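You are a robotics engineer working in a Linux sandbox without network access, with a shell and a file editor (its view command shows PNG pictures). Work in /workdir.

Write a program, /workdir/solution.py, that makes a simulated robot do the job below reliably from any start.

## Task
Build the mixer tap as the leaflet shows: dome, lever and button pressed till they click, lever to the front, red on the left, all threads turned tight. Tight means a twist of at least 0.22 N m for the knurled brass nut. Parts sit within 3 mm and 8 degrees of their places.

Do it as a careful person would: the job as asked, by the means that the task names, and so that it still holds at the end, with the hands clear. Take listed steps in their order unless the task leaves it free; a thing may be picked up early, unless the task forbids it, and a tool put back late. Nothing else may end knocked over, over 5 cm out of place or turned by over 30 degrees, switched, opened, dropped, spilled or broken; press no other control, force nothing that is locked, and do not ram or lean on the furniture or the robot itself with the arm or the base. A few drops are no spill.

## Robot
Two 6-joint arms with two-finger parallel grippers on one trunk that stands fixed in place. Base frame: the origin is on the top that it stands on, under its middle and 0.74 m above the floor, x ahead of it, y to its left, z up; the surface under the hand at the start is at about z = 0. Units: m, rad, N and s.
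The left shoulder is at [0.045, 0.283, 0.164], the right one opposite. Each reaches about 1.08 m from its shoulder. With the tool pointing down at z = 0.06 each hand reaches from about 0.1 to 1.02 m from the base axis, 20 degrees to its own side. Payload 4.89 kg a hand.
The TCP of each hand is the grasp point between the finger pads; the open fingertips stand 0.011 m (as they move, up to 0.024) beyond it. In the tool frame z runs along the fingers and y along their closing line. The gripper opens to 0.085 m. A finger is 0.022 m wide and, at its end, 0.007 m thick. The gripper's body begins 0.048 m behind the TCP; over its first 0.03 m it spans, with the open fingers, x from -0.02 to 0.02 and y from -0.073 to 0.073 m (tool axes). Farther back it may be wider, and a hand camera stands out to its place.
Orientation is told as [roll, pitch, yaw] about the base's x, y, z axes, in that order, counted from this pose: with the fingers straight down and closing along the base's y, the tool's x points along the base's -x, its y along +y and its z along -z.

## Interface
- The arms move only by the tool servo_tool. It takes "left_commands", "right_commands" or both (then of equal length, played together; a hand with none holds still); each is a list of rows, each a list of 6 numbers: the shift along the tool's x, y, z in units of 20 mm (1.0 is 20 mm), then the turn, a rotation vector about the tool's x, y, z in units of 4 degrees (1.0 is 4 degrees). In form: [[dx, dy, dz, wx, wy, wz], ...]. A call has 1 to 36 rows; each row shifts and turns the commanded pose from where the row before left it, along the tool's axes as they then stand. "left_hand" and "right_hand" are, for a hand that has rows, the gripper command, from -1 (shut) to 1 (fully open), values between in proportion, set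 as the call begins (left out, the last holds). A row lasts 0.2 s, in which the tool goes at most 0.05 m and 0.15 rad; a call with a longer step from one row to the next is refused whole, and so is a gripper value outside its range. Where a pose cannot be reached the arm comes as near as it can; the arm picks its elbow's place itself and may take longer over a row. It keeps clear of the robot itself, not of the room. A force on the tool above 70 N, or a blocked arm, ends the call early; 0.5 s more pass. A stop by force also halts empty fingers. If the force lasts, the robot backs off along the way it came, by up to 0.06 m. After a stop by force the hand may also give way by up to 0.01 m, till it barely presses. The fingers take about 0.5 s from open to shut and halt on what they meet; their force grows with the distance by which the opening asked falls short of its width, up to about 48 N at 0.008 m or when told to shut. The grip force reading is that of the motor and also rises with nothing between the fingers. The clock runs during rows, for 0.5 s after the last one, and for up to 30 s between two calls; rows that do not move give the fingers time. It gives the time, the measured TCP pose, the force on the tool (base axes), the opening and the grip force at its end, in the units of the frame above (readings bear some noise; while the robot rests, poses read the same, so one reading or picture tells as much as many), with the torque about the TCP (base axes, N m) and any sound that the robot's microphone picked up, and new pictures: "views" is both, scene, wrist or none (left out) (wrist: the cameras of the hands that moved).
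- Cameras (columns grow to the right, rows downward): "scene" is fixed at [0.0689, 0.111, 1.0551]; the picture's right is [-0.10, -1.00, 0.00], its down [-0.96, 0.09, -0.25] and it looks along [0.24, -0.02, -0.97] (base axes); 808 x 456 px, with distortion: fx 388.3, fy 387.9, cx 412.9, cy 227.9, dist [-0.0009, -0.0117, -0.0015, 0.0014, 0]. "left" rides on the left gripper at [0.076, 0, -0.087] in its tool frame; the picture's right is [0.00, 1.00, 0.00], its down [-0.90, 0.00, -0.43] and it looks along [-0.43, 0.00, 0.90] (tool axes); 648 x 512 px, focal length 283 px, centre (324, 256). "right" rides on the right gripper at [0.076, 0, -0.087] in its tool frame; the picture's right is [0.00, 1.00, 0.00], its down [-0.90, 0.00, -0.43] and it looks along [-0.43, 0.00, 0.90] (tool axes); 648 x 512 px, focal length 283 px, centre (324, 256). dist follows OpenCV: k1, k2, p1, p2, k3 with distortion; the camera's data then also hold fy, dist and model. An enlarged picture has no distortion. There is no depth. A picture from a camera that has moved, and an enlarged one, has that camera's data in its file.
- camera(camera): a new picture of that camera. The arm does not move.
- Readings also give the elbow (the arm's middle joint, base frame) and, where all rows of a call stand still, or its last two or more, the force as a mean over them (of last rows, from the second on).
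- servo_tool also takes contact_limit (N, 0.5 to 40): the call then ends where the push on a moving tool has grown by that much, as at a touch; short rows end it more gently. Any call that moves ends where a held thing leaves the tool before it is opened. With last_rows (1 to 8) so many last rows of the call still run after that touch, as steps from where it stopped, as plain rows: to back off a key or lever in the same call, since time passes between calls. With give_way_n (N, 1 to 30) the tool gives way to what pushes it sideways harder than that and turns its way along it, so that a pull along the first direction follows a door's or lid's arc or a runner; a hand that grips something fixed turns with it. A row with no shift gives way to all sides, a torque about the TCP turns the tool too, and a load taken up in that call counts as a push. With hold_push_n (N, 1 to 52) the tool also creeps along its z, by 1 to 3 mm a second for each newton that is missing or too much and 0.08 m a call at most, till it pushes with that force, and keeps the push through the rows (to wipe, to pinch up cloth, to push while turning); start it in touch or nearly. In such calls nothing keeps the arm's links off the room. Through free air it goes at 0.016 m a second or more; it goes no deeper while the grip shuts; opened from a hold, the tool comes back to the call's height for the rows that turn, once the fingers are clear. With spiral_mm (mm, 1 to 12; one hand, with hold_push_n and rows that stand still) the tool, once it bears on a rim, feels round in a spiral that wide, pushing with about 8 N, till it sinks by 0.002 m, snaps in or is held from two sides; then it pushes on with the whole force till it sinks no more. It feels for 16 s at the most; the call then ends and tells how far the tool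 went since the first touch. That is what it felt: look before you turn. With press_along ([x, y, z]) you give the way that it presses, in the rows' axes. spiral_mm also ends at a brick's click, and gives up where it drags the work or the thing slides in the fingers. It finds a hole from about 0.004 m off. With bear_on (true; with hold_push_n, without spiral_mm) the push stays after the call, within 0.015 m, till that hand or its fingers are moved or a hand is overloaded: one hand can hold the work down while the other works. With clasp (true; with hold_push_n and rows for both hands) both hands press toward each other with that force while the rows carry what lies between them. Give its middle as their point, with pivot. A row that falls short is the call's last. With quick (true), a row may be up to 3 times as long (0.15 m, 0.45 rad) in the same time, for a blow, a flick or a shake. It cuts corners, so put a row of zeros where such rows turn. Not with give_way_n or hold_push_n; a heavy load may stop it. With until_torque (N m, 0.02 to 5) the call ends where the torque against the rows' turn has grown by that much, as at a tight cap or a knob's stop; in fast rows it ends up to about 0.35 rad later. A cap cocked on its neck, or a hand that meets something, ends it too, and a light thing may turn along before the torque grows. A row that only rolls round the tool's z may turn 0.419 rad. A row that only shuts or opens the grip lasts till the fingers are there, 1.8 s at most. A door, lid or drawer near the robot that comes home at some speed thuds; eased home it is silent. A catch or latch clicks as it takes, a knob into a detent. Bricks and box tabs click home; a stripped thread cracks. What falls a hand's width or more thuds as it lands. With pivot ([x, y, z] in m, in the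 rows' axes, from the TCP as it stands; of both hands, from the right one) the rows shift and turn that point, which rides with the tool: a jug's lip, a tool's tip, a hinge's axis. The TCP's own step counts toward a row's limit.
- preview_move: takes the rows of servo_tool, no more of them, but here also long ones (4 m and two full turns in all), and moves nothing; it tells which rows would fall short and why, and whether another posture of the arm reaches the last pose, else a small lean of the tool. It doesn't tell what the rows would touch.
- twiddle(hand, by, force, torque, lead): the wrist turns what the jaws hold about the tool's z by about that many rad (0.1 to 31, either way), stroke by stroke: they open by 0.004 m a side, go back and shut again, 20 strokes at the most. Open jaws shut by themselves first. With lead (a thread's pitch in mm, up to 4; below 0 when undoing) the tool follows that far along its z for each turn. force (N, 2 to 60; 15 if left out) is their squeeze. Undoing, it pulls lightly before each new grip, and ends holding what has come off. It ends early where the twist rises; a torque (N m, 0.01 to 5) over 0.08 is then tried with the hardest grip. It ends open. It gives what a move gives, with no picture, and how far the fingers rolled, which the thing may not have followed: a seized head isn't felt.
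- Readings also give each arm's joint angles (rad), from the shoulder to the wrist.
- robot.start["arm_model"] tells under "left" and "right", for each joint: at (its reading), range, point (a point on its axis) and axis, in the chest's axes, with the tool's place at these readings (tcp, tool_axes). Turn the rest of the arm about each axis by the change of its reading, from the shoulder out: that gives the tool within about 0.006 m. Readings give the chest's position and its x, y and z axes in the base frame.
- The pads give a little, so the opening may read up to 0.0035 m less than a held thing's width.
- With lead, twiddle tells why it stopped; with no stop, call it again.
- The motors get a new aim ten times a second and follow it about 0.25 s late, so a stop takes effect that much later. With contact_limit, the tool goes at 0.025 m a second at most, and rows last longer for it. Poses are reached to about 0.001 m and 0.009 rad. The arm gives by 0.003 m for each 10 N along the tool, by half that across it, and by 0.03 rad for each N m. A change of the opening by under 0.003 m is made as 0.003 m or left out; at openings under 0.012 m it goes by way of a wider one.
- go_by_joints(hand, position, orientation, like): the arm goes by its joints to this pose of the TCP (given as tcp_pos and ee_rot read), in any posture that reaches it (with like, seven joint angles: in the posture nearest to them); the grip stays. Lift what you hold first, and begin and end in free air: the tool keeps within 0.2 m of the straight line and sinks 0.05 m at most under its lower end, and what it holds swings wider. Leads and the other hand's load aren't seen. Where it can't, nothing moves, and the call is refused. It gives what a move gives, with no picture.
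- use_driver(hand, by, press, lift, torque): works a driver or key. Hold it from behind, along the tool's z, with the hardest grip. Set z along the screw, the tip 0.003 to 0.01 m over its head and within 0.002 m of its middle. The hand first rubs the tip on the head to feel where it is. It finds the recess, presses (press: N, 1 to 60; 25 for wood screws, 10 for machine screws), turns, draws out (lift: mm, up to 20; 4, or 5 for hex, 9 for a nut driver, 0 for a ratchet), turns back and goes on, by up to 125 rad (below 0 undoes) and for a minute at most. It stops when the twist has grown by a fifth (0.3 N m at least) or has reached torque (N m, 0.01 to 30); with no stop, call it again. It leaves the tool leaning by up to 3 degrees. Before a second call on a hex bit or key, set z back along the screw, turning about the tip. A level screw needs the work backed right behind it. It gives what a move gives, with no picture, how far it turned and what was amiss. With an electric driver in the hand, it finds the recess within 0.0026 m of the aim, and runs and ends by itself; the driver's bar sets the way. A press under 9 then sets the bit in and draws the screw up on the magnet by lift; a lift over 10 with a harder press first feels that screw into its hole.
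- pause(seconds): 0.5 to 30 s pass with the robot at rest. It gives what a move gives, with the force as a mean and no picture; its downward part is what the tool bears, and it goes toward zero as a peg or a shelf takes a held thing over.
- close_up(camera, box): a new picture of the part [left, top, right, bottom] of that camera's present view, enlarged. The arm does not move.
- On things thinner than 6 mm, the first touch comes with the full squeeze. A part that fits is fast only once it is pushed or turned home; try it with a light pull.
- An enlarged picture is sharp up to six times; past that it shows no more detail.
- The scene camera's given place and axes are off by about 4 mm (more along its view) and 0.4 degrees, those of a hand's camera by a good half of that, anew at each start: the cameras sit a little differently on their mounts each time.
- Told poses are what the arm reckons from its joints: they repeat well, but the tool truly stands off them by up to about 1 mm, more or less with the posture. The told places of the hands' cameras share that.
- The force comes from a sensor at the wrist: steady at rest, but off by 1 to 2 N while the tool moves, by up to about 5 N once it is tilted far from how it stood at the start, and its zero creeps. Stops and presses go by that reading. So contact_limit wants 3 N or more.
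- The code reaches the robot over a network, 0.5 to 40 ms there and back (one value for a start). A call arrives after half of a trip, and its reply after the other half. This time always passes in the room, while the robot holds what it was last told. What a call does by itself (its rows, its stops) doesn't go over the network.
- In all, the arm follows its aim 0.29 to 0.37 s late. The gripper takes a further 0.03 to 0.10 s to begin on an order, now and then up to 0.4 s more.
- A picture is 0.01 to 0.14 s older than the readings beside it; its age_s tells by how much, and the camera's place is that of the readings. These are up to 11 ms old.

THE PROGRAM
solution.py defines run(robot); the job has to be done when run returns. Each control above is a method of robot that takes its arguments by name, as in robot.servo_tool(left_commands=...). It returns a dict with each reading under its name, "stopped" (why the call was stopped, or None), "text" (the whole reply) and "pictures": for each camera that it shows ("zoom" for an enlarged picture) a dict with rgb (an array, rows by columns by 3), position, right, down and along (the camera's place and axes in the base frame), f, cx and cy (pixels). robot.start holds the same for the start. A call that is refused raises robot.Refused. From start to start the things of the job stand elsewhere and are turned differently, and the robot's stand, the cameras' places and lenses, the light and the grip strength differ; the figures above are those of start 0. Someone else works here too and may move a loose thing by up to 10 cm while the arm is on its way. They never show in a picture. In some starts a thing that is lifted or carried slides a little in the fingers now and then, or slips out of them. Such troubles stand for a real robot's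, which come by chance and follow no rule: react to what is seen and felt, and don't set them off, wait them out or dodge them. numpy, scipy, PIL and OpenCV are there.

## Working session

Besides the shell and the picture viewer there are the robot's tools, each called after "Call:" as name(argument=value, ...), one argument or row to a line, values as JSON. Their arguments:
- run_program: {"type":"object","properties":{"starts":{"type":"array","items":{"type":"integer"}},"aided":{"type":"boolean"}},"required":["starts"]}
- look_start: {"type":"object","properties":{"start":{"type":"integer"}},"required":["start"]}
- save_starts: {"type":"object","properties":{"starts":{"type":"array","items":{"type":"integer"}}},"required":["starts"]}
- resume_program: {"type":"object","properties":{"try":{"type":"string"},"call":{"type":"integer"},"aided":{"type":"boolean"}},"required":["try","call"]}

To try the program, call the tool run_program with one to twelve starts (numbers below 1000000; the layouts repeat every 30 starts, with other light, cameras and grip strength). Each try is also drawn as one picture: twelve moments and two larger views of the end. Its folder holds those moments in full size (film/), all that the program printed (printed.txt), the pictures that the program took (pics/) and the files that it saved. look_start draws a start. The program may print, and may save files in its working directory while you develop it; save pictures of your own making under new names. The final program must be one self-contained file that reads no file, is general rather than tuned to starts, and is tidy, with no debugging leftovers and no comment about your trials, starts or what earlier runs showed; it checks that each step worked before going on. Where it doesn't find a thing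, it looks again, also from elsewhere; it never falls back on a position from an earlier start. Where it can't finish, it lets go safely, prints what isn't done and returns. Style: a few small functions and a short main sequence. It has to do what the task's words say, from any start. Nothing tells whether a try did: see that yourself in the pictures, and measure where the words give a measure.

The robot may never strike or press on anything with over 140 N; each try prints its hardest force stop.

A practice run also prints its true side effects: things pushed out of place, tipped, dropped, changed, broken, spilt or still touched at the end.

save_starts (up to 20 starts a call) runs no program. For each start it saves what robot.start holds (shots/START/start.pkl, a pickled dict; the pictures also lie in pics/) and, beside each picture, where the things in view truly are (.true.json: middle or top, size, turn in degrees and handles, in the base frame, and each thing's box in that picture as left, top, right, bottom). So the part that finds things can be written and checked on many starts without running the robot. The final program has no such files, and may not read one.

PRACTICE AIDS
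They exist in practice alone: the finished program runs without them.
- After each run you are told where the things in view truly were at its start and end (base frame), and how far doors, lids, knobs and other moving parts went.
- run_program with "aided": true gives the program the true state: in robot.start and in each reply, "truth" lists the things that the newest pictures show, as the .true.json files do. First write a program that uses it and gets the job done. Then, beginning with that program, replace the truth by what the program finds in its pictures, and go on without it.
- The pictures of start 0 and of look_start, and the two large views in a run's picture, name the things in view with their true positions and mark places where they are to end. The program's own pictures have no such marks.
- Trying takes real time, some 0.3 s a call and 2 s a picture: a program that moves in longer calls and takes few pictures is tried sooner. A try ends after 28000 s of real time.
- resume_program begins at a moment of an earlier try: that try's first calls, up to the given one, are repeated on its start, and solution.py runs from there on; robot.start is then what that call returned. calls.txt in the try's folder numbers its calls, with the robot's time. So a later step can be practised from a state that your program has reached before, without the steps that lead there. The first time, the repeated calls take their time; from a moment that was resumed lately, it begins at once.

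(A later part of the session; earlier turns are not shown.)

```bash
cd /workdir; ls; ls runs | tail -5; cat dev/mk.sh; wc -l src/*.py dev/addon.py; cat runs/020_start0/log.txt | head -100
```

```text
__pycache__
dev
pics
runs
shots
solution.py
src
start0
tab.py
018_start2
019_start2
019_start7
020_start0
020_start10
#!/bin/bash
# mk.sh [extra files...] : dev solution; mk.sh final : the plain one
cd /workdir
if [ "$1" = final ]; then cat src/*.py > solution.py; else cat src/*.py dev/addon.py "$@" > solution.py; fi
python -m py_compile solution.py && wc -l solution.py
  161 src/a_geometry.py
   75 src/b_kit.py
  169 src/c_vision.py
  180 src/d_arm.py
  109 src/e_bench.py
   95 src/f_plan.py
  404 src/g_job.py
   81 dev/addon.py
 1274 total
[0s c0] find_bench
[6s c3]   fit BOARD q=0.84  d=[-4.01 16.42  0.  ] dr=[-0.    0.    0.09] at [335.99  16.42   0.  ] pics [3]
[6s c3]   fit BOARD q=0.84  d=[-4.01 16.42  0.  ] dr=[-0.    0.    0.09] at [335.99  16.42   0.  ] pics [3]
[6s c3]   fit LEAFLET q=0.96  d=[-1.17 25.66  0.  ] dr=[-0.    0.    0.58] at [484.82  42.31  -0.  ] pics [3]
[6s c3]   fit LEAFLET q=0.96  d=[-1.17 25.66  0.  ] dr=[-0.    0.    0.58] at [484.83  42.31  -0.  ] pics [3]
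[6s c3] calibrate left
[13s c5]   fit COLUMN q=0.78  d=[0.52 2.52 2.23] dr=[ 0.   -0.28  0.  ] at [336.52  18.94   2.23] pics [5]
[18s c7]   fit COLUMN q=0.80  d=[-0.2   1.94  2.14] dr=[-0.23 -0.14 -0.  ] at [335.8   18.36   2.14] pics [7]
[22s c9]   fit COLUMN q=0.79  d=[-0.77  1.47  1.8 ] dr=[-0.07  0.04 -0.  ] at [335.23  17.89   1.8 ] pics [9]
[27s c11]   fit COLUMN q=0.76  d=[-2.39  3.68  2.23] dr=[-0.08  0.16 -0.  ] at [333.6   20.1    2.24] pics [11]
[31s c13]   fit COLUMN q=0.74  d=[-2.56  3.6   2.37] dr=[ 0.01  0.2  -0.  ] at [333.43  20.02   2.37] pics [13]
[31s c13]   -> [334.88  19.59   0.15] mount [ 75.52   0.32 -84.77]
[31s c13] calibrate right
[45s c16]   fit COLUMN q=0.70  d=[-1.29  3.55  1.29] dr=[-0.17  0.06  0.  ] at [334.71  19.97   1.29] pics [16]
[50s c18]   fit COLUMN q=0.77  d=[-0.75  3.28  1.64] dr=[-0.18 -0.09  0.  ] at [335.24  19.7    1.64] pics [18]
[54s c20]   fit COLUMN q=0.76  d=[0.55 3.4  1.26] dr=[-0.17 -0.28 -0.  ] at [336.54  19.82   1.26] pics [20]
[59s c22]   fit COLUMN q=0.75  d=[-1.06  3.48  1.35] dr=[ 0.34 -0.07 -0.  ] at [334.93  19.9    1.35] pics [22]
[63s c24]   fit COLUMN q=0.75  d=[-1.42  3.64  1.41] dr=[ 0.28  0.11 -0.  ] at [334.57  20.06   1.41] pics [24]
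[63s c24]   -> [335.03  19.69  -0.39] mount [ 76.03   0.16 -84.92]
[63s c24] survey
[81s c42]   fit base ring q=0.80  d=[ 0.65 -0.98 -0.39] dr=[-0.94 -0.65 -0.  ] mid [205.35 153.52  25.47] yaw 0.1 tilt 1.1 TRUE [205. 155.  26.] yaw 0 tilt 0 pics ['top27', 'top36']
[81s c42]   fit lower glide ring q=0.70  d=[ 0.51 -0.03 -2.08] dr=[ 0.7   0.15 -0.  ] mid [290.08 274.52  26.8 ] yaw 0.1 tilt 0.7 TRUE [290. 275.  29.] yaw 0 tilt 0 pics ['top27', 'top36']
[81s c42]   fit spout q=0.25  d=[-1.25 -4.69  0.38] dr=[-0.87  0.26 -1.45] mid [334.65 180.38  49.06] yaw -1.4 tilt 0.9 TRUE [432. 213.  38.] yaw 92 tilt 16 pics ['top27', 'top36']
[81s c42]   fit lower glide ring q=0.72  d=[-0.06 -0.4  -0.74] dr=[-0.27 -1.07  0.  ] mid [199.46 274.04  28.14] yaw 0.1 tilt 1.1 TRUE [200. 275.  29.] yaw 0 tilt 0 pics ['top27', 'top36']
[81s c42]   fit cartridge q=0.16  d=[ 4.43  0.31 -1.07] dr=[-0.46  0.21 -0.45] mid [ 208.2  -115.11   44.76] yaw -0.4 tilt 0.5 TRUE [156.  76.  46.] yaw 153 tilt 0 pics ['top27', 'top36']
[81s c42]   fit nut q=0.89  d=[-0.22 -0.89  0.22] dr=[-0.59 -0.16  0.  ] mid [ 299.95 -131.23   26.6 ] yaw 0.1 tilt 0.6 TRUE [ 300. -130.   26.] yaw 0 tilt 0 pics ['top27', 'top36']
[81s c42]   fit dome q=0.90  d=[-0.06 -1.52 -1.66] dr=[-0.43  0.36 -0.  ] mid [ 395.17 -131.73   29.85] yaw 0.1 tilt 0.6 TRUE [ 395. -130.   32.] yaw 0 tilt 0 pics ['top27', 'top36']
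[81s c42]   fit lever q=0.78  d=[-0.28 -1.68 -1.46] dr=[-1.42  0.26  0.09] mid [ 354.61 -236.69   35.98] yaw 0.2 tilt 1.4 TRUE [ 354. -235.   38.] yaw 0 tilt 0 pics ['top27', 'top36']
[81s c42]   fit button q=0.89  d=[-0.25  0.33  1.15] dr=[-0.59  0.36  0.18] mid [ 205.14 -225.14   30.05] yaw 0.3 tilt 0.7 TRUE [ 205. -225.   29.] yaw 0 tilt 0 pics ['top27', 'top36']
[81s c42]   search spout q=0.74 mid [430.68 215.89  37.94] yaw 92.0 tilt 15.4 TRUE [432. 213.  38.] yaw 92 tilt 16 14.8s
[81s c42]   search cartridge q=0.87 mid [156.58  75.85  47.4 ] yaw 153.4 tilt 0.1 TRUE [156.  76.  46.] yaw 153 tilt 0 6.6s
[81s c42] cpu 32
```

```bash
cd /workdir; cat src/a_geometry.py src/b_kit.py
```

```text
"""Builds the mixer tap of the leaflet.

Every part is a small 3-D model whose edges are fitted to the hand cameras' pictures: on the bench,
in the fingers and on the tap. One loop per part looks at its state and does the next thing: find it,
pick it up, pass it to the other hand if it lies the wrong way, put it on, press or screw it home.
"""
import itertools
from dataclasses import dataclass

import cv2
import numpy as np
from scipy.optimize import least_squares
from scipy.spatial import cKDTree
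from scipy.spatial.transform import Rotation

MM, DEG = 0.001, np.pi / 180
X, Y, Z = np.eye(3)


class Trouble(Exception):
    """A step did not work out."""


# ---------------------------------------------------------------- poses (4 x 4 matrices)

def pose(position=(0, 0, 0), axes=np.eye(3)):
    T = np.eye(4)
    T[:3, :3], T[:3, 3] = axes, position
    return T


def turn(vector):
    return Rotation.from_rotvec(vector).as_matrix()


def turn_of(T):
    return Rotation.from_matrix(T[:3, :3]).as_rotvec()


def shift(x=0, y=0, z=0):
    """A shift given in mm."""
    return pose(np.array([x, y, z]) * MM)


def spin(axis, degrees):
    return pose(axes=turn(axis * degrees * DEG))


def inv(T):
    return pose(-T[:3, 3] @ T[:3, :3], T[:3, :3].T)


def apply(T, points):
    return np.asarray(points) @ T[:3, :3].T + T[:3, 3]


def unit(v):
    return v / (np.linalg.norm(v, axis=-1, keepdims=True) + 1e-12)


def angle(a, b):
    return np.degrees(np.arccos(np.clip(unit(a) @ unit(b), -1, 1)))


def apart(A, B):
    return np.linalg.norm(A[:3, 3] - B[:3, 3])


DOWN = spin(Y, 180)


# ---------------------------------------------------------------- shapes (given in mm)

def lathe(*profile, n=40, arc=(0, 360), at=(0, 0)):
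    """Rings of a turned body; the profile (radius, height) runs up the outside."""
    a = np.linspace(*arc, n + 1) * DEG
    return np.array([np.c_[at[0] + r * np.cos(a), at[1] + r * np.sin(a), np.full(n + 1, z)] for r, z in profile])


def capped(rings):
    ends = rings[[0, -1], :-1].mean(1, keepdims=True) + 0 * rings[0]
    return np.array([ends[0], *rings, ends[1]])


def bar(*sections):
    """Rings of a bar along x, through sections (x, y range, z range)."""
    return capped(np.array([[(x, y[j], z[k]) for j, k in ((1, 0), (1, 1), (0, 1), (0, 0), (1, 0))]
                            for x, y, z in sections], float))


def block(x, y, z):
    return bar((x[0], y, z), (x[1], y, z))


def pipe(radius, *path):
    """Rings of a pipe along a path of (x, z) points."""
    path = np.array([(x, 0, z) for x, z in path], float)
    a = np.linspace(0, 360, 21)[:, None] * DEG
    return capped(np.array([p + radius * (np.cos(a) * Y + np.sin(a) * np.cross(t, Y))
                            for p, t in zip(path, unit(np.gradient(path, axis=0)))]))


def spaced(count):
    """For runs of count[i] samples: the run of each sample, and its number in that run."""
    run = np.repeat(np.arange(len(count)), count)
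    return run, np.arange(len(run)) - (np.cumsum(count) - count)[run]


def surface_points(quads, step):
    """Points at most step apart all over the quads."""
    sides = np.linalg.norm(quads - np.roll(quads, -1, 1), axis=2)
    n = np.maximum(np.ceil(np.maximum(sides[:, :2], sides[:, 2:]) / step), 1).astype(int)
    i, k = spaced((n + 1).prod(1))
    u, v = (np.c_[k % (n[i, 0] + 1), k // (n[i, 0] + 1)] / n[i]).T[..., None]
    a, b, c, d = quads[i].transpose(1, 0, 2)
    points = (1 - v) * (a + u * (b - a)) + v * (d + u * (c - d))
    return points[np.unique(np.round(points / (step / 4)), axis=0, return_index=True)[1]]


class Shape:
    """A rigid thing's surface, with samples of its edges, of its coloured faces and of all of it."""

    def __init__(self, *plain, step=3, **coloured):
        quads, edges = {}, []
        for colour, pieces in [(None, plain), *coloured.items()]:
            for g in (rings * MM for rings in pieces):
                q = np.stack([g[:-1, :-1], g[:-1, 1:], g[1:, 1:], g[1:, :-1]], 2)
                n = unit(np.cross(q[:, :, 2] - q[:, :, 0], q[:, :, 3] - q[:, :, 1]))
                round_edges = np.stack([q[:, :, 0], q[:, :, 1], n, np.roll(n, 1, 0)], 2)
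                edges.append(round_edges[0 if np.allclose(g[0], g[-1]) else 1:].reshape(-1, 4, 3))
                edges.append(np.stack([q[:, :, 0], q[:, :, 3], n, np.roll(n, 1, 1)], 2).reshape(-1, 4, 3))
                quads.setdefault(colour, []).extend(q.reshape(-1, 4, 3))
        faces, edges = np.concatenate(list(quads.values())), np.concatenate(edges)
        self.triangles = np.concatenate([faces[:, [0, 1, 2]], faces[:, [0, 2, 3]]])
        self.cloud = surface_points(faces, min(step + 1, 8) * MM)
        self.spots = {colour: np.mean(quads[colour], axis=1) for colour in coloured}
        span = edges[:, 1] - edges[:, 0]
        length = np.linalg.norm(span, axis=1)
        count = np.ceil(length / (step * MM) - 1e-6).astype(int)
        i, k = spaced(count)
        self.points, self.tangents = edges[i, 0] + ((k + 0.5) / count[i])[:, None] * span[i], unit(span[i])
        self.normals, self.lengths = edges[i, 2:], length[i] / count[i]
        self.sharp = (self.normals[:, 0] * self.normals[:, 1]).sum(1) < 0.85
        self.middle = self.points.mean(0)


def hidden(points, eye, things):
    """Which points lie behind any of the things, each a (shape, pose), as seen from eye."""
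    if not len(points):
        return np.zeros(0, bool)
    rays = points - eye - 0.6 * MM * unit(points - eye)
    ahead, *sides = np.linalg.svd(rays.mean(0)[None])[2]
    ahead, sides = ahead * np.sign(rays.mean(0) @ ahead), np.r_[sides, -np.array(sides)]
    walls = (rays @ sides.T / (rays @ ahead)[:, None]).max(0)[:, None] * ahead - sides
    t = np.concatenate([apply(T, shape.triangles.reshape(-1, 3)) for shape, T in things]) - eye
    t = t.reshape(-1, 3, 3)[(t @ walls.T > 0).reshape(-1, 3, 4).any(1).all(1)]
    normals = np.cross(np.roll(t, -1, 1), np.roll(t, -2, 1))
    volume = (normals[:, 0] * t[:, 0]).sum(1)
    front = volume < -1e-14
    weights = (normals[front] / volume[front, None, None]).astype(np.float32) @ rays.T.astype(np.float32)
    return ((weights.min(1) > 0) & (weights.sum(1) > 1)).any(0)


# ---------------------------------------------------------------- the kit (mm, degrees)
# A part's frame has its origin at the foot of its axis; built in, z is up and -x is the front.
# The board's frame lies on the table, under the tap's axis.

@dataclass(eq=False)
class Part:
    name: str
    shape: Shape
    home: tuple                 # its holder on the board
    entry: float                # height of its foot as it first meets the tap
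    seat: float                 # ... and when it is home
    top: tuple                  # opening of the fingertips that press it home, and the height they press at
    grips: tuple                # (height, width, how far the fingertips go past it, yaws); the first is for building
    rests: tuple = ((0, 0), (180, 0))           # ways it can lie: turns about its x and its y
    keyed: bool = False         # goes on one way round only
    rolls: int = 1              # turns about its axis that look much alike
    clicks: bool = False
    mate: str = 'column'        # what it is aimed at


PLATE = block((-70, 70), (-80, 80), (15, 53))
SLAB = block((-195, 105), (-310, 310), (0, 15))
BOARD = Shape(SLAB, PLATE, step=8)
COLUMN = Shape(lathe((0, 53), (21, 53), (21, 128), (20, 129), (18.7, 129), (17.85, 128), (17.85, 95), (0, 95)))
HOLDERS = Shape(*(lathe((0, 15), (r, 15), (r, z), (0, z), n=16, at=at) for r, z, at in (
    (26, 21, (-130, 135)), (18, 25, (-130, 135)), (23, 29, (-45, 255)), (23, 29, (-135, 255)), (20, 31, (67, 165)),
    (7, 46, (-82, 165)), (24, 19, (-35, -150)), (26, 19, (60, -150)), (20, 21, (55, -255)))),
    block((-143, -117), (-258, -232), (15, 27)), block((-156, -104), (-161, -109), (15, 27)),
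    *(block(x, y, (15, 27)) for x in ((-80, -45), (45, 80)) for y in ((-90, -55), (55, 90))), step=5)
LEAFLET = Shape(bar((0, (-210, 210), (0, 3)), (130, (-210, 210), (258, 265))), step=10)
GLIDE_RING = Shape(lathe((22.2, 0), (26.4, 0), (27, 0.6), (27, 3.4), (26.4, 4), (22.2, 4), (21.1, 2.9), (21.1, 1.1),
                         (22.2, 0)))
HALF_BUTTON = (0, 0), (4.8, 0), (4.8, 5.3), (9, 5.3), (9, 12.4), (7.8, 14), (0, 14)
ON_EDGE = (0, 0), (180, 0), (90, 0)
ALL_ROUND = range(0, 360, 15)

PARTS = [
    Part('base ring', Shape(lathe((22.2, 0), (29, 0), (29, 7.4), (27, 10), (22.2, 10), (21.2, 9), (21.2, 1), (22.2, 0))),
         home=(-130, 135, 21), entry=129, seat=53, top=(46, 10), grips=((4, 58, 6, ALL_ROUND),)),
    Part('lower glide ring', GLIDE_RING, home=(-45, 255, 27), entry=129, seat=63, top=(46, 4), grips=((2, 54, 5, ALL_ROUND),),
         rests=((0, 0),)),
    Part('spout', Shape(lathe((22.5, 0), (26.3, 0), (27, 0.7), (27, 43.3), (26.3, 44), (22.5, 44), (21.2, 42.7),
                              (21.2, 1.3), (22.5, 0)),
                        pipe(10, (-24, 22), (-40, 22), (-46, 23.3), (-132, 56.3), (-140, 57.5), (-146, 54.5),
                             (-149, 48), (-149, 31))),
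         home=(67, 165, 15), entry=129, seat=67, top=(46, 44), grips=((38, 54, 5, (90, 270)), (6, 54, 5, (90, 270))),
         rests=((0, 0), (0, -12), (0, -23), (90, 0), (-90, 0), (180, -12)), keyed=True),
    Part('upper glide ring', GLIDE_RING, home=(-135, 255, 27), entry=129, seat=111, top=(46, 4), grips=((2, 54, 5, ALL_ROUND),),
         rests=((0, 0),)),
    Part('cartridge', Shape(lathe((12, 33), (12, 43), (11, 44), (0, 44)),
                            lathe((6.36, 43), (6.36, 60.7), (4.7, 62), (0, 62), n=4, arc=(45, 405)),
                            blue=[lathe((0, 0), (16.5, 0), (17.5, 1), (17.5, 34), (12, 34), (0, 34))],
                            red=[block((-20.5, -17.4), (-2.4, 2.4), (27, 34))]),
         home=(-130, -135, 15), entry=129, seat=95, top=(0, 62), grips=((54, 9, 8, (0, 90, 180, 270)), (14, 35, 13, ALL_ROUND)),
         rests=((0, 0), (90, 0)), keyed=True, rolls=8),
    Part('nut', Shape(lathe((21.5, 0), (24, 0), (24.7, 1), (24.7, 13.8), (24, 15), (12.65, 15), (12.65, 12),
                            (20.5, 12), (20.5, 1), (21.5, 0))),
         home=(-35, -150, 19), entry=129, seat=117.5, top=(34, 15), grips=((7.5, 49.5, 6, ALL_ROUND),), rests=ON_EDGE),
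    Part('dome', Shape(lathe((26, 0), (28.5, 0), (28.5, 15.5), (27.2, 19), (25, 22), (20, 24.8), (13.4, 25.4),
                             (13.4, 23.4), (22, 22), (26, 15), (26, 0))),
         home=(60, -150, 19), entry=132.5, seat=116.5, top=(28, 25), grips=((8, 57, 6.5, ALL_ROUND),), rests=ON_EDGE,
         clicks=True, mate='nut'),
    Part('lever', Shape(lathe((0, 0), (20.5, 0), (21.9, 1.3), (21.9, 20.5), (21.3, 22.4), (19.2, 24), (5.1, 24),
                              (5.1, 18), (0, 18)),
                        bar((-93, (-8, 8), (27.3, 33)), (-15, (-10.5, 10.5), (12, 19)))),
         home=(55, -255, 21), entry=157, seat=145, top=(0, 24), 
         grips=((12, 44, 7, (0, 180, 20, -20, 160, 200, 40, -40, 140, 220)),),
         rests=((0, 0), (0, -18), (180, 8), (90, 0), (-90, 0)), keyed=True, clicks=True, mate='cartridge'),
    Part('button', Shape(red=[lathe(*HALF_BUTTON, n=12, arc=(0, 180))], blue=[lathe(*HALF_BUTTON, n=12, arc=(180, 360))],
                         step=1.5),
         home=(-130, -245, 22), entry=169, seat=164, top=(0, 14), grips=((9, 18, 2.5, ALL_ROUND),), rests=ON_EDGE,
         keyed=True, rolls=8, clicks=True, mate='lever'),
]
```

```bash
cd /workdir; cat src/c_vision.py src/d_arm.py
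```

```text
# ---------------------------------------------------------------- seeing

class View:
    """A picture, the pose of its camera (x right, y down, z ahead), the hand in front of it, and its edges."""

    def __init__(self, picture, camera, hand):
        self.camera, self.eye, self.hand = camera, camera[:3, 3], hand
        self.f, self.centre = picture['f'], np.array([picture['cx'], picture['cy']]) - 0.5
        self.rgb, self.fields = picture['rgb'], {}
        self.size = np.array(self.rgb.shape[1::-1])
        smooth = cv2.GaussianBlur(np.log(self.rgb.astype(np.float32) + 25), (0, 0), 0.9)
        self.gx, self.gy = (cv2.Sobel(smooth, cv2.CV_32F, *d) / 8 for d in ((1, 0), (0, 1)))
        xx, yy, xy = ((a * b).sum(2) for a, b in ((self.gx, self.gx), (self.gy, self.gy), (self.gx, self.gy)))
        slope, doubled = np.sqrt(xx + yy), np.arctan2(2 * xy, xx - yy)
        self.grain = 2 * np.median(slope) + 0.008
        across = [(1000 * slope * f(doubled / 2)).astype(np.int16) for f in (np.cos, np.sin)]
        ridge = cv2.Canny(*across, 500 * self.grain, 800 * self.grain, L2gradient=True) > 0
        self.lines = np.dstack([np.cos(doubled), np.sin(doubled)]) * (ridge * slope / (slope + self.grain))[..., None]
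        r, g, b = cv2.split(cv2.GaussianBlur(self.rgb.astype(np.float32) + 8, (0, 0), 1.0))
        self.colours = dict(blue=np.clip((b - np.maximum(r, 0.8 * g)) / b * 4 - 0.8, 0, 1),
                            red=np.clip((r - np.maximum(g, b)) / r * 5 - 1.4, 0, 1))

    def project(self, points):
        local = (points - self.eye) @ self.camera[:3, :3]
        return self.centre + self.f * local[..., :2] / np.maximum(local[..., 2:], MM)

    def shows(self, points):
        return (np.abs(self.project(points) - self.size / 2) < self.size / 2 - 4).all(-1)

    def across(self, points, tangents):
        """Pixels of edge points and the directions across the edges there."""
        at = self.project(points)
        return at, unit(self.project(points + 1e-4 * tangents) - at)[..., ::-1] * (1, -1)

    def field(self, blur):
        """Edge directions (as doubled angles), spread over blur pixels."""
        blur = 1.5 ** max(0, round(np.log(blur) / np.log(1.5)))
        if blur not in self.fields:
            field = cv2.GaussianBlur(self.lines, (0, 0), blur) * np.float32(2.5 * blur)
            self.fields[blur] = field / np.maximum(1, np.linalg.norm(field, axis=2, keepdims=True))
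        return self.fields[blur]

    def nearest_edges(self, at, normals, reach):
        """Offset along each normal to the likeliest edge, and the belief in it."""
        s = np.linspace(-reach, reach, 25)
        line = at[:, None] + s[:, None] * normals[:, None]
        gx, gy = sample(self.gx, line), sample(self.gy, line)
        u, v = normals.T[:, :, None, None]
        g, aslant = np.linalg.norm(gx * u + gy * v, axis=2), np.linalg.norm(gx * v - gy * u, axis=2)
        before, g, after = g[:, :-2], g[:, 1:-1], g[:, 2:]
        s = s[1:-1] + (s[1] - s[0]) * np.clip((after - before) / (4 * g - 2 * before - 2 * after + 1e-9), -1, 1)
        belief = ((g > before) & (g >= after) & (g > 1.5 * aslant[:, 1:-1])) * g * g / (g * g + self.grain ** 2)
        belief = belief * np.exp(-2 * (s / reach) ** 2)
        pick = np.arange(len(at)), belief.argmax(1)
        return s[pick], belief[pick]


def sample(image, pixels):
    return cv2.remap(image, pixels.astype(np.float32), None, cv2.INTER_LINEAR)


def doubled_angle(normals):
    return np.stack([normals[..., 0] ** 2 - normals[..., 1] ** 2, 2 * normals[..., 0] * normals[..., 1]], -1)


class Outline:
    """The edges and colour spots of a shape that a view shows when the shape stands about at T."""

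    def __init__(self, shape, T, view, others=()):
        def in_sight(points):
            keep = view.shows(points)
            keep[keep] = ~hidden(points[keep], view.eye, [(shape, T), *view.hand, *others])
            return keep

        eye = apply(inv(T), view.eye)
        facing = np.einsum('nij,nj->ni', shape.normals, eye - shape.points) > 0
        i = np.flatnonzero((facing[:, 0] != facing[:, 1]) | (shape.sharp & facing[:, 0]))
        i = i[in_sight(apply(T, shape.points[i]))]
        self.view, self.points, self.tangents = view, shape.points[i], shape.tangents[i]
        self.lengths = shape.lengths[i] * np.linalg.norm(np.cross(unit(eye - self.points), self.tangents), axis=1)
        spots = {colour: p[in_sight(apply(T, p))] for colour, p in shape.spots.items()}
        self.spots = {colour: p[::1 + len(p) // 16] for colour, p in spots.items() if len(p)}
        self.scale = view.f / np.linalg.norm(shape.middle - eye)

    def evenly(self, count):
        i = np.searchsorted(np.cumsum(self.lengths), np.linspace(0, self.lengths.sum(), count, endpoint=False))
        return self.points[i], self.tangents[i]

    def colour_scores(self, poses):
        score = np.zeros(len(poses))
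        for colour, spots in self.spots.items():
            at = self.view.project(spots @ poses[:, :3, :3].transpose(0, 2, 1) + poses[:, None, :3, 3])
            score += 0.2 * (sample(self.view.colours[colour], at).mean(1) - 0.5)
        return score

    def scores(self, poses, blur):
        """How well the picture bears out each of many poses, with a tolerance of blur metres."""
        points, tangents = (p @ poses[:, :3, :3].transpose(0, 2, 1) for p in self.evenly(120))
        at, normals = self.view.across(points + poses[:, None, :3, 3], tangents)
        field = sample(self.view.field(blur * self.scale), at)
        return (field * doubled_angle(normals)).sum(2).mean(1) + self.colour_scores(poses)

    def equations(self, T, pivot, reach):
        """Linear equations for the nudge that brings the edges onto those of the picture."""
        view, points = self.view, apply(T, self.points)
        at, n = view.across(points, self.tangents @ T[:3, :3].T)
        offset, belief = view.nearest_edges(at, n, reach)
        depth = (points - view.eye) @ view.camera[:3, 2:3]
        g = np.c_[n * view.f, -(n * (at - view.centre)).sum(1)] @ view.camera[:3, :3].T / depth
        return np.c_[g, np.cross(self.points - pivot, g @ T[:3, :3])], offset, belief * self.lengths


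def nudged(T, deltas, pivot):
    """T shifted by each of deltas[:, :3] and turned by deltas[:, 3:] about its own axes through pivot."""
    poses = np.tile(T, (len(deltas), 1, 1))
    poses[:, :3, :3] = T[:3, :3] @ turn(deltas[:, 3:])
    poses[:, :3, 3] = apply(T, pivot) + deltas[:, :3] - poses[:, :3, :3] @ pivot
    return poses


def polish(outlines, T, guess, pivot, spread, reaches):
    """Pulls T onto the pictures' edges; gives the pose and how well they bear it out."""
    for reach in reaches:
        J, offset, weight = map(np.concatenate, zip(*(o.equations(T, pivot, reach) for o in outlines)))
        J, whole = J * spread, sum(o.lengths.sum() for o in outlines)
        so_far = np.r_[apply(T, pivot) - apply(guess, pivot), turn_of(inv(guess) @ T)] / spread
        pull = J.T * weight * 150 / whole
        T = nudged(T, spread * np.linalg.solve(pull @ J + np.eye(6), pull @ offset - so_far)[None], pivot)[0]
    return T, weight.sum() / whole + np.mean([o.colour_scores(T[None]) for o in outlines])


def fit(shape, guess, views, spread, others=(), effort=1):
    """The pose near guess that the views bear out best, and how well (about 0 to 1).

    spread: how far guess may be off along x, y and z (mm), in tilt and about the shape's axis (degrees)."""
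    def outlines_at(T):
        return [o for o in (Outline(shape, T, view, others) for view in views) if len(o.points) > 12]

    spread = np.maximum(np.array(spread)[[0, 1, 2, 3, 3, 4]], 0.01) * np.repeat([MM, DEG], 3)
    blur = 0.1 * max(spread[:3].max(), spread[3:].max() * shape.points.std(0).max())
    random, kept, T = np.random.default_rng(effort), np.zeros((1, 6)), guess
    for width, count in zip(np.geomspace(1, 0.1, 2 + effort), itertools.chain([3000 * effort], itertools.repeat(1000))):
        outlines = outlines_at(T)
        if not outlines:
            return guess, 0.0
        deltas = np.r_[kept, kept[np.arange(count) % len(kept)] + random.uniform(-width, width, (count, 6)) * spread]
        poses = nudged(guess, deltas, shape.middle)
        order = np.argsort(-sum(o.scores(poses, blur * width) for o in outlines))
        kept, T = deltas[order[:12]], poses[order[0]]
    T, _ = best(polish(outlines, poses[i], guess, shape.middle, spread, (6, 4, 3)) for i in order[:9:4])
    outlines = outlines_at(T)
    return polish(outlines, T, guess, shape.middle, spread, (4, 3, 3, 3)) if outlines else (guess, 0.0)


def best(results):
    return max(results, key=lambda result: result[1])


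def fit_part(part, guess, views, spread, others=(), effort=1):
    """Like fit, but also tries the turns of the part that look much alike."""
    T, quality = fit(part.shape, guess, views, spread, others, effort)
    if part.rolls > 1:
        rolled = best(fit(part.shape, T @ spin(Z, 360 * k / part.rolls), views, (1, 1, 1, 2, 200 / part.rolls), others)
                      for k in range(part.rolls))
        if rolled[1] > quality + 0.03:
            return rolled
    return T, quality


# ---------------------------------------------------------------- hands and arms

def tip(width):
    """How far the fingertips stand beyond the TCP at an opening (both mm)."""
    return np.interp(width, (18, 35, 54, 58, 85), (24.5, 23.5, 20.5, 19.7, 11))


def hand_boxes(width):
    """Boxes (x, y and z ranges in the tool frame, mm) round a hand: fingers, body, camera."""
    half, end = width / 2, tip(width)
    finger = [((-11, 11), (half, half + 7.5), (end - 38, end)),
              ((-11, 11), (half, half + 12), (end - 38, end - 18)),
              ((-18, 18), (half - 3, half + 24), (-44, end - 38)),
              ((-20, 20), (half + 24, min(half + 45, 74)), (-45, end - 55))]
    return np.array([*finger, *((x, (-y[1], -y[0]), z) for x, y, z in finger),
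                     ((-20, 20), (-74, 74), (-90, -44)), ((-62, 40), (-45, 45), (-145, -78)),
                     ((40, 100), (-25, 25), (-120, -72))])


def hand_shape(width, boxes=slice(None)):
    return Shape(*(block(*box) for box in hand_boxes(width)[boxes]), step=5)


def hand_hits(points, tool, width, margin):
    """Whether any of the points comes within margin (mm) of the hand; the very tips may come closer."""
    boxes = hand_boxes(width) + (-margin, margin)
    boxes[[0, 4], 2, 1] -= 0.7 * margin
    local = apply(inv(tool), points) / MM
    local = local[((local > boxes[:, :, 0].min(0)) & (local < boxes[:, :, 1].max(0))).all(1), None]
    return ((local > boxes[:, :, 0]) & (local < boxes[:, :, 1])).all(2).any()


def swing_and_yaw(tool):
    """A tool's attitude as a yaw about the vertical, then a swing away from straight down."""
    swing = unit(np.cross(tool[:3, 2], Z)) * angle(tool[:3, 2], -Z) * DEG
    return np.r_[swing, turn_of(pose(axes=turn(-swing)) @ tool @ DOWN)[2]]


def line(start, goal, step=45, eased=True, long_way=False):
    """Poses at most step (mm) apart from start to goal; the hand rolls the short or the long way round."""
    a, change = swing_and_yaw(start), swing_and_yaw(goal) - swing_and_yaw(start)
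    change[3] = (change[3] + np.pi) % (2 * np.pi) - np.pi
    change[3] -= long_way * np.sign(change[3]) * 2 * np.pi
    rows = max(apart(start, goal) / (step * MM), (np.linalg.norm(change[:3]) + abs(change[3])) / 0.14)
    shares = np.linspace(0, 1, 2 + int(rows * (1.5 if eased else 1)))[1:]
    shares = shares * shares * (3 - 2 * shares) if eased else shares
    return [pose(start[:3, 3] + s * (goal - start)[:3, 3], turn((a + s * change)[:3]) @ turn((a + s * change)[3] * Z))
            @ DOWN for s in shares]


def rows_along(poses):
    steps = (inv(a) @ b for a, b in zip(poses, poses[1:]))
    return [np.r_[T[:3, 3] / 0.02, turn_of(T) / (4 * DEG)].tolist() for T in steps]


def camera_of(picture):
    axes = np.array([picture[k] for k in ('right', 'down', 'along')]).T
    return pose(picture['position'], Rotation.from_matrix(axes).as_matrix())


class Arm:
    """One arm: its readings, its moves and its camera."""

    def __init__(self, robot, side):
        self.robot, self.side, self.sign = robot, side, 1 if side == 'left' else -1
        self.part = self.held = self.width = None       # what it holds, that part's pose in the hand, its width
        self.aim, self.clicked = np.eye(4), False
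        self.note(robot.start)
        self.lens = robot.start['pictures'][side]
        self.mount = inv(self.tool) @ camera_of(self.lens)
        self.model = {k: np.array(v) for k, v in robot.start['arm_model'][side].items()}
        self.chest = pose(robot.start['chest position'], np.array(robot.start['chest axes']).T)
        self.base = apply(self.chest, self.model['point'][0])

    def note(self, reply):
        """Takes in the readings; aim follows the commanded pose, which is steadier than one reading."""
        def read(name):
            return np.array(reply[f'{self.side}_{name}'])

        self.tool = pose(read('tcp_pos'), Rotation.from_euler('xyz', read('ee_rot')).as_matrix()) @ DOWN
        self.opening, self.joints, self.force = read('opening') / MM, read('joint angles'), read('wrist_force')
        self.clicked |= 'snap' in reply['text']
        off = inv(self.aim) @ self.tool
        share = 0.3 if apart(self.aim, self.tool) < MM and np.linalg.norm(turn_of(off)) < 0.01 else 1
        self.aim = self.aim @ pose(share * off[:3, 3], turn(share * turn_of(off)))
        return reply

    def follow(self, poses, width=None, **options):
        """Plays the poses; gives why the move was stopped, if it was."""
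        if width is not None:
            options[self.side + '_hand'] = float(np.clip(width / 42.5 - 1, -1, 1))
        for i in range(0, len(poses), 36):
            options[self.side + '_commands'] = rows_along([self.aim, *poses[i:i + 36]])
            self.aim = poses[i:i + 36][-1]
            stopped = self.note(self.robot.servo_tool(**options))['stopped']
            if self.part and self.opening < self.width - 5:
                self.let_go()
                raise Trouble('it slipped out of the fingers')
            if stopped:
                return stopped

    def go(self, poses, width=None):
        """A move through free air."""
        stopped = self.follow(poses, width)
        if stopped or apart(self.tool, poses[-1]) > 6 * MM:
            raise Trouble(f'the {self.side} arm did not get there ({stopped})')

    def feel(self, goal, limit, step=4):
        """A slow straight move that ends at a touch of limit newtons; gives whether it did."""
        return bool(self.follow(line(self.aim, goal, step, eased=False), contact_limit=limit))

    def push(self, newtons, rows=6, **options):
        """Pushes straight down."""
        self.follow([self.aim] * rows, hold_push_n=newtons, press_along=(-Z @ self.tool[:3, :3]).tolist(), **options)

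    def grip(self, width):
        self.follow([self.aim], width)

    def let_go(self):
        self.part = None
        self.grip(self.width + 8)

    def ease_off(self, unloaded):
        """Backs off by as much as the arm gives, so that it won't lurch when the fingers open."""
        self.follow([shift(z=0.3 * max(0, self.force[2] - unloaded[2] - 2)) @ self.aim])

    def picture(self, points, border=8):
        """An enlarged picture of the points and border (mm) round them."""
        local = apply(inv(self.tool @ self.mount), points)
        f, depth = self.lens['f'], np.maximum(local[:, 2:], 0.02)
        pixels = (self.lens['cx'], self.lens['cy']) + f * local[:, :2] / depth
        border = f * border * MM / depth.mean()
        size = np.array(self.lens['rgb'].shape[1::-1])
        low = np.clip(pixels.min(0) - border, 0, size - 30)
        return self.zoom(*low, *np.clip(pixels.max(0) + border, low + 30, size))

    def zoom(self, *box):
        return self.robot.close_up(camera=self.side, box=[int(v) for v in box])['pictures']['zoom']

    def view(self, picture, tool=None):
        """A picture just taken, as a view in the frame where the hand stands at tool (else the base frame)."""
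        tool = self.tool if tool is None else tool
        return View(picture, tool @ self.mount, [(hand_shape(self.opening, slice(9)), tool)])

    def chain(self, joints):
        """The joints' places and axes, and the tool's pose, at these angles."""
        T, places, axes = self.chest, [], []
        for point, axis, R in zip(self.model['point'], self.model['axis'],
                                  turn(self.model['axis'] * (joints - self.model['at'])[:, None])):
            places.append(apply(T, point))
            axes.append(T[:3, :3] @ axis)
            T = T @ pose(point - R @ point, R)
        return np.array(places), np.array(axes), T @ pose(self.model['tcp'], self.model['tool_axes'].T)

    def track(self, poses, joints):
        """Follows the poses on the arm's model: the last angles and points along the links, or None."""
        links = []
        for goal in poses:
            for _ in range(8):
                places, axes, T = self.chain(joints)
                error = np.r_[goal[:3, 3] - T[:3, 3], turn_of(goal @ inv(T))]
                if np.abs(error).max() < 0.003:
                    break
                J = np.c_[np.cross(axes, T[:3, 3] - places), axes].T
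                joints = joints + J.T @ np.linalg.solve(J @ J.T + 1e-3 * np.eye(6), error)
            low, high = self.model['range'].T
            if np.abs(error).max() > 0.003 or ((joints < low + 0.06) | (joints > high - 0.06))[high > low].any():
                return None
            links.append(np.linspace(places[3:-1], places[4:], 6).reshape(-1, 3))
        return joints, np.concatenate(links)

    def can_follow(self, poses):
        """Asks the robot, which also knows its own body, whether the poses are in reach."""
        poses = [self.aim, *poses[::-1][::1 + len(poses) // 36][::-1]]
        try:
            return 'every row is in reach' in self.robot.preview_move(**{self.side + '_commands': rows_along(poses)})['text']
        except self.robot.Refused:
            return False
```

```bash
cd /workdir; cat src/e_bench.py src/f_plan.py
```

```text
# ---------------------------------------------------------------- the bench: where things are

SEEN = 0.42     # the least quality of a fit that counts as having seen a thing


class Bench:
    """The poses of the board, the leaflet and the parts, as last seen."""

    def __init__(self, board, leaflet):
        self.board, self.leaflet, self.places = board, leaflet, {}

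    def things(self, but=None):
        return [(BOARD, self.board), (COLUMN, self.board), (HOLDERS, self.board), (LEAFLET, self.leaflet),
                *((part.shape, T) for part, T in self.places.items() if part is not but)]

    def floor(self, points):
        """Height of the table, the board or the tap's plate under each point."""
        local, height = apply(inv(self.board), points)[:, :2] / MM, np.zeros(len(points))
        for slab in (SLAB, PLATE):
            low, high = slab.min((0, 1)), slab.max((0, 1))
            height[((local > low[:2]) & (local < high[:2])).all(1)] = high[2] * MM
        return height

    def on_tap(self, part, T):
        """Whether a part at T sits on the tap, be it home or not."""
        local = inv(self.board) @ T
        return (np.hypot(*local[:2, 3]) < 3 * MM and angle(local[:3, 2], Z) < 10
                and part.seat - 4 < local[2, 3] / MM < part.entry - 1)


def overhead(views):
    """The table as from straight above, 1 mm a pixel, pieced from views with the same eye."""
    eye, left, top, height = views[0].eye, -0.15, 0.7, 0.03
    x, y = np.meshgrid(np.arange(left, 0.85, MM), np.arange(top, -top, -MM))
    ground, rgb = np.dstack([x, y, 0 * x + height]), np.zeros((*x.shape, 3), np.uint8)
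    for view in views:
        shown = view.shows(ground)
        rgb[shown] = sample(view.rgb, view.project(ground))[shown]
    return View(dict(rgb=rgb, f=(eye[2] - height) / MM, cx=(eye[0] - left) / MM + 0.5, cy=(top - eye[1]) / MM + 0.5),
                pose(eye, np.diag([1, -1, -1])), views[0].hand)


def attitudes(part):
    """The ways that a part may lie, turned in steps that move its ends by some 8 mm."""
    for x, y in part.rests:
        round_from_above = x % 180 == 0 and np.ptp(part.shape.points[:, 0]) < 0.06
        steps = 1 if round_from_above else int(max(24, np.ptp(part.shape.points, axis=0).max() / 0.0026))
        for k in range(steps):
            yield spin(Z, 360 * k / steps) @ spin(Y, y) @ spin(X, x)


def sightings(part, view, floor, low, high):
    """Slides the part's outlines over an overhead view, between the corners low and high: (pose, score) of the peaks."""
    cell, pad, layers = 0.003, 40, {}
    x, y = np.meshgrid(*(np.arange(a - pad * cell, b + pad * cell, cell) for a, b in zip(low, high)), indexing='ij')
    images = dict(zip('cs', cv2.split(view.field(2.5))), **view.colours)

    def layer(name, point):
        i, j, level = np.round(point / (cell, cell, 0.005)).astype(int) + (pad, pad, 0)
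        if (name, level) not in layers:
            layers[name, level] = sample(images[name], view.project(np.dstack([x, y, 0 * x + level * 0.005])))
        return layers[name, level][i:len(x) - 2 * pad + i, j:x.shape[1] - 2 * pad + j]

    for T in attitudes(part):
        T = pose((*-apply(T, part.shape.middle)[:2], floor - apply(T, part.shape.cloud)[:, 2].min())) @ T
        outline = Outline(part.shape, pose(view.eye * (1, 1, 0)) @ T, view)
        points, tangents = outline.evenly(60)
        score = 0
        for point, (c, s) in zip(apply(T, points), doubled_angle(unit((tangents @ T[:3, :3].T)[:, 1::-1])).tolist()):
            score += (c * layer('c', point) + s * layer('s', point)) / 60
        for colour, spots in outline.spots.items():
            score += 0.2 * sum(layer(colour, spot) for spot in apply(T, spots)) / len(spots)
        peaks = np.argwhere(score == cv2.dilate(score, np.ones((9, 9))))
        for i, j in peaks[np.argsort(-score[tuple(peaks.T)])[:12]]:
            yield pose((x[i + pad, j + pad], y[i + pad, j + pad], 0)) @ T, score[i, j]


def search(part, bench, views):
    """Looks for a part all over the table in overhead views; gives its pose and the quality."""
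    def is_free(T):
        middle = apply(T, part.shape.middle)
        behind = apply(inv(bench.leaflet), middle)
        return not (behind[0] > 0 and abs(behind[1]) < 0.21) and all(
            np.linalg.norm(middle - apply(U, other.shape.middle)) > 0.02
            for other, U in bench.places.items() if other is not part)

    def laid_down(T, eye):
        for _ in range(2):
            points, ray = apply(T, part.shape.cloud), apply(T, part.shape.middle) - eye
            T = pose(ray / ray[2] * (bench.floor(points) - points[:, 2]).max()) @ T
        return T

    guesses, tap = [], bench.board[:2, 3]
    for top in views:
        found = [*sightings(part, top, 0.008, (-0.03, -0.56), (0.72, 0.56)), *sightings(part, top, 0.053, tap - 0.08, tap + 0.08)]
        kept = []
        for T, _ in sorted(found, key=lambda sighting: -sighting[1]):
            T = laid_down(T, top.eye)
            if is_free(T) and all(np.abs(apply(T, part.shape.points[::20]) - apply(U, part.shape.points[::20])).max() > 0.015
                                  for U in kept):
                kept.append(T)
            if len(kept) == 8:
                break
        guesses += kept
    others = bench.things(but=part)
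    T, _ = best(fit(part.shape, T, views, (7, 7, 7, 12, 12 * part.keyed), others) for T in guesses)
    return fit_part(part, T, views, (3, 3, 3, 6, 6 * part.keyed), others, effort=2)


# ---------------------------------------------------------------- planning

STANDOFF = shift(z=-70)     # from a grasp back to where the hand looks before it


@dataclass
class Grasp:
    tool: np.ndarray        # in the part's frame
    width: float
    opening: float
    for_building: bool
    cost: float


def grasps(part):
    """For each way to close on the part, its variants: the deepest and widest first."""
    for k, (height, width, depth, yaws) in enumerate(part.grips):
        for yaw, lean in itertools.product(yaws, range(-168, 181, 12)):
            for_building = k == 0 and abs(lean) <= 36
            T = shift(z=height) @ spin(Z, yaw) @ spin(Y, lean) @ DOWN
            aside = np.clip(lean / 4, -6, 6) * for_building
            yield [Grasp(T @ shift(aside, 0, depth - less - tip(width)), width, width + slack, for_building,
                         4 * less + 12 - slack + 0.5 * abs(lean) * for_building)
                   for less, slack in itertools.product((0, 1.5, 3, 4.5), (12, 6)) if less < depth + abs(aside) / 3]


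class Space:
    """What an arm has to keep clear of: the bench's things and the other hand."""

    def __init__(self, bench, but=None, hands=()):
        self.bench = bench
        self.points = np.concatenate([apply(T, shape.cloud) for shape, T in (*bench.things(but), *hands)])
        self.tree = cKDTree(self.points)

    def near(self, points, margin):
        return points[:, 2].min() < margin or np.isfinite(self.tree.query(points, distance_upper_bound=margin)[0]).any()

    def blocks(self, tool, width, margin, load=None):
        """Whether the hand, or its load (points in the tool frame), comes within margin (mm) of anything."""
        corners = apply(tool, np.concatenate([list(itertools.product(*box)) for box in hand_boxes(width)]) * MM)
        return ((corners[:, 2] < self.bench.floor(corners) + 0.3 * margin * MM).any()
                or hand_hits(self.points, tool, width, margin)
                or load is not None and self.near(apply(tool, load), margin * MM))

    def reach(self, arm, poses, joints):
        """The joint angles after the poses, if the arm's links stay clear."""
        tracked = arm.track(poses, joints)
        return tracked[0] if tracked and not self.near(tracked[1], 0.065) else None

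    def route(self, arm, start, joints, goal, width, load=None):
        """Up, across and down, no higher than need be: the poses and the last joint angles, or None."""
        for height in max(start[2, 3], goal[2, 3]) + np.arange(0, 0.3, 0.025):
            a, b = (pose((*T[:2, 3], height), T[:3, :3]) for T in (start, goal))
            up, down = line(start, a), line(b, goal)
            for long_way in (False, True):
                across = line(a, b, long_way=long_way)
                last = self.reach(arm, up + across + down, joints)
                if last is None:
                    continue
                if any(self.blocks(T, width, 12, load) for T in across):
                    break
                return None if any(self.blocks(T, width, 2, load) for T in down) else (up + across + down, last)


def awkwardness(arm, tool):
    """How unwelcome a pose is to an arm; endless where its wrist would come too near its own base."""
    wrist = apply(tool, (0, 0, -0.242)) - arm.base
    if np.hypot(*wrist[:2]) < 0.22:
        return np.inf
    roll = np.degrees(swing_and_yaw(tool)[3]) + 40 * arm.sign
    return angle(tool[:3, 2], -Z) + 0.1 * abs((roll + 180) % 360 - 180) + 150 * max(0, -arm.sign * tool[1, 3])


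def fits_round(part, grasp):
    """Whether the open and the shut hand touch the part with nothing but the pads."""
    cloud = part.shape.cloud
    return not (hand_hits(cloud, grasp.tool, grasp.opening, 1) or hand_hits(cloud, grasp.tool, grasp.width + 2, 0))


def can_take(space, part, T, grasp):
    tool = T @ grasp.tool
    return (not space.blocks(tool, grasp.width, 2) and fits_round(part, grasp)
            and not any(space.blocks(tool @ shift(z=-back), grasp.opening, 2) for back in (0, 15, 30, 50, 70)))


def seat_tools(arm, part, board, held):
    """The hand's poses with the held part home, the handiest first."""
    tools = [board @ shift(z=part.seat) @ spin(Z, yaw) @ inv(held) for yaw in ((0,) if part.keyed else range(0, 360, 30))]
    return sorted(tools, key=lambda tool: awkwardness(arm, tool) + 10 * np.linalg.norm(turn_of(tool @ inv(arm.aim))))


def load_of(part, held):
    return apply(held, part.shape.cloud[::3])
```

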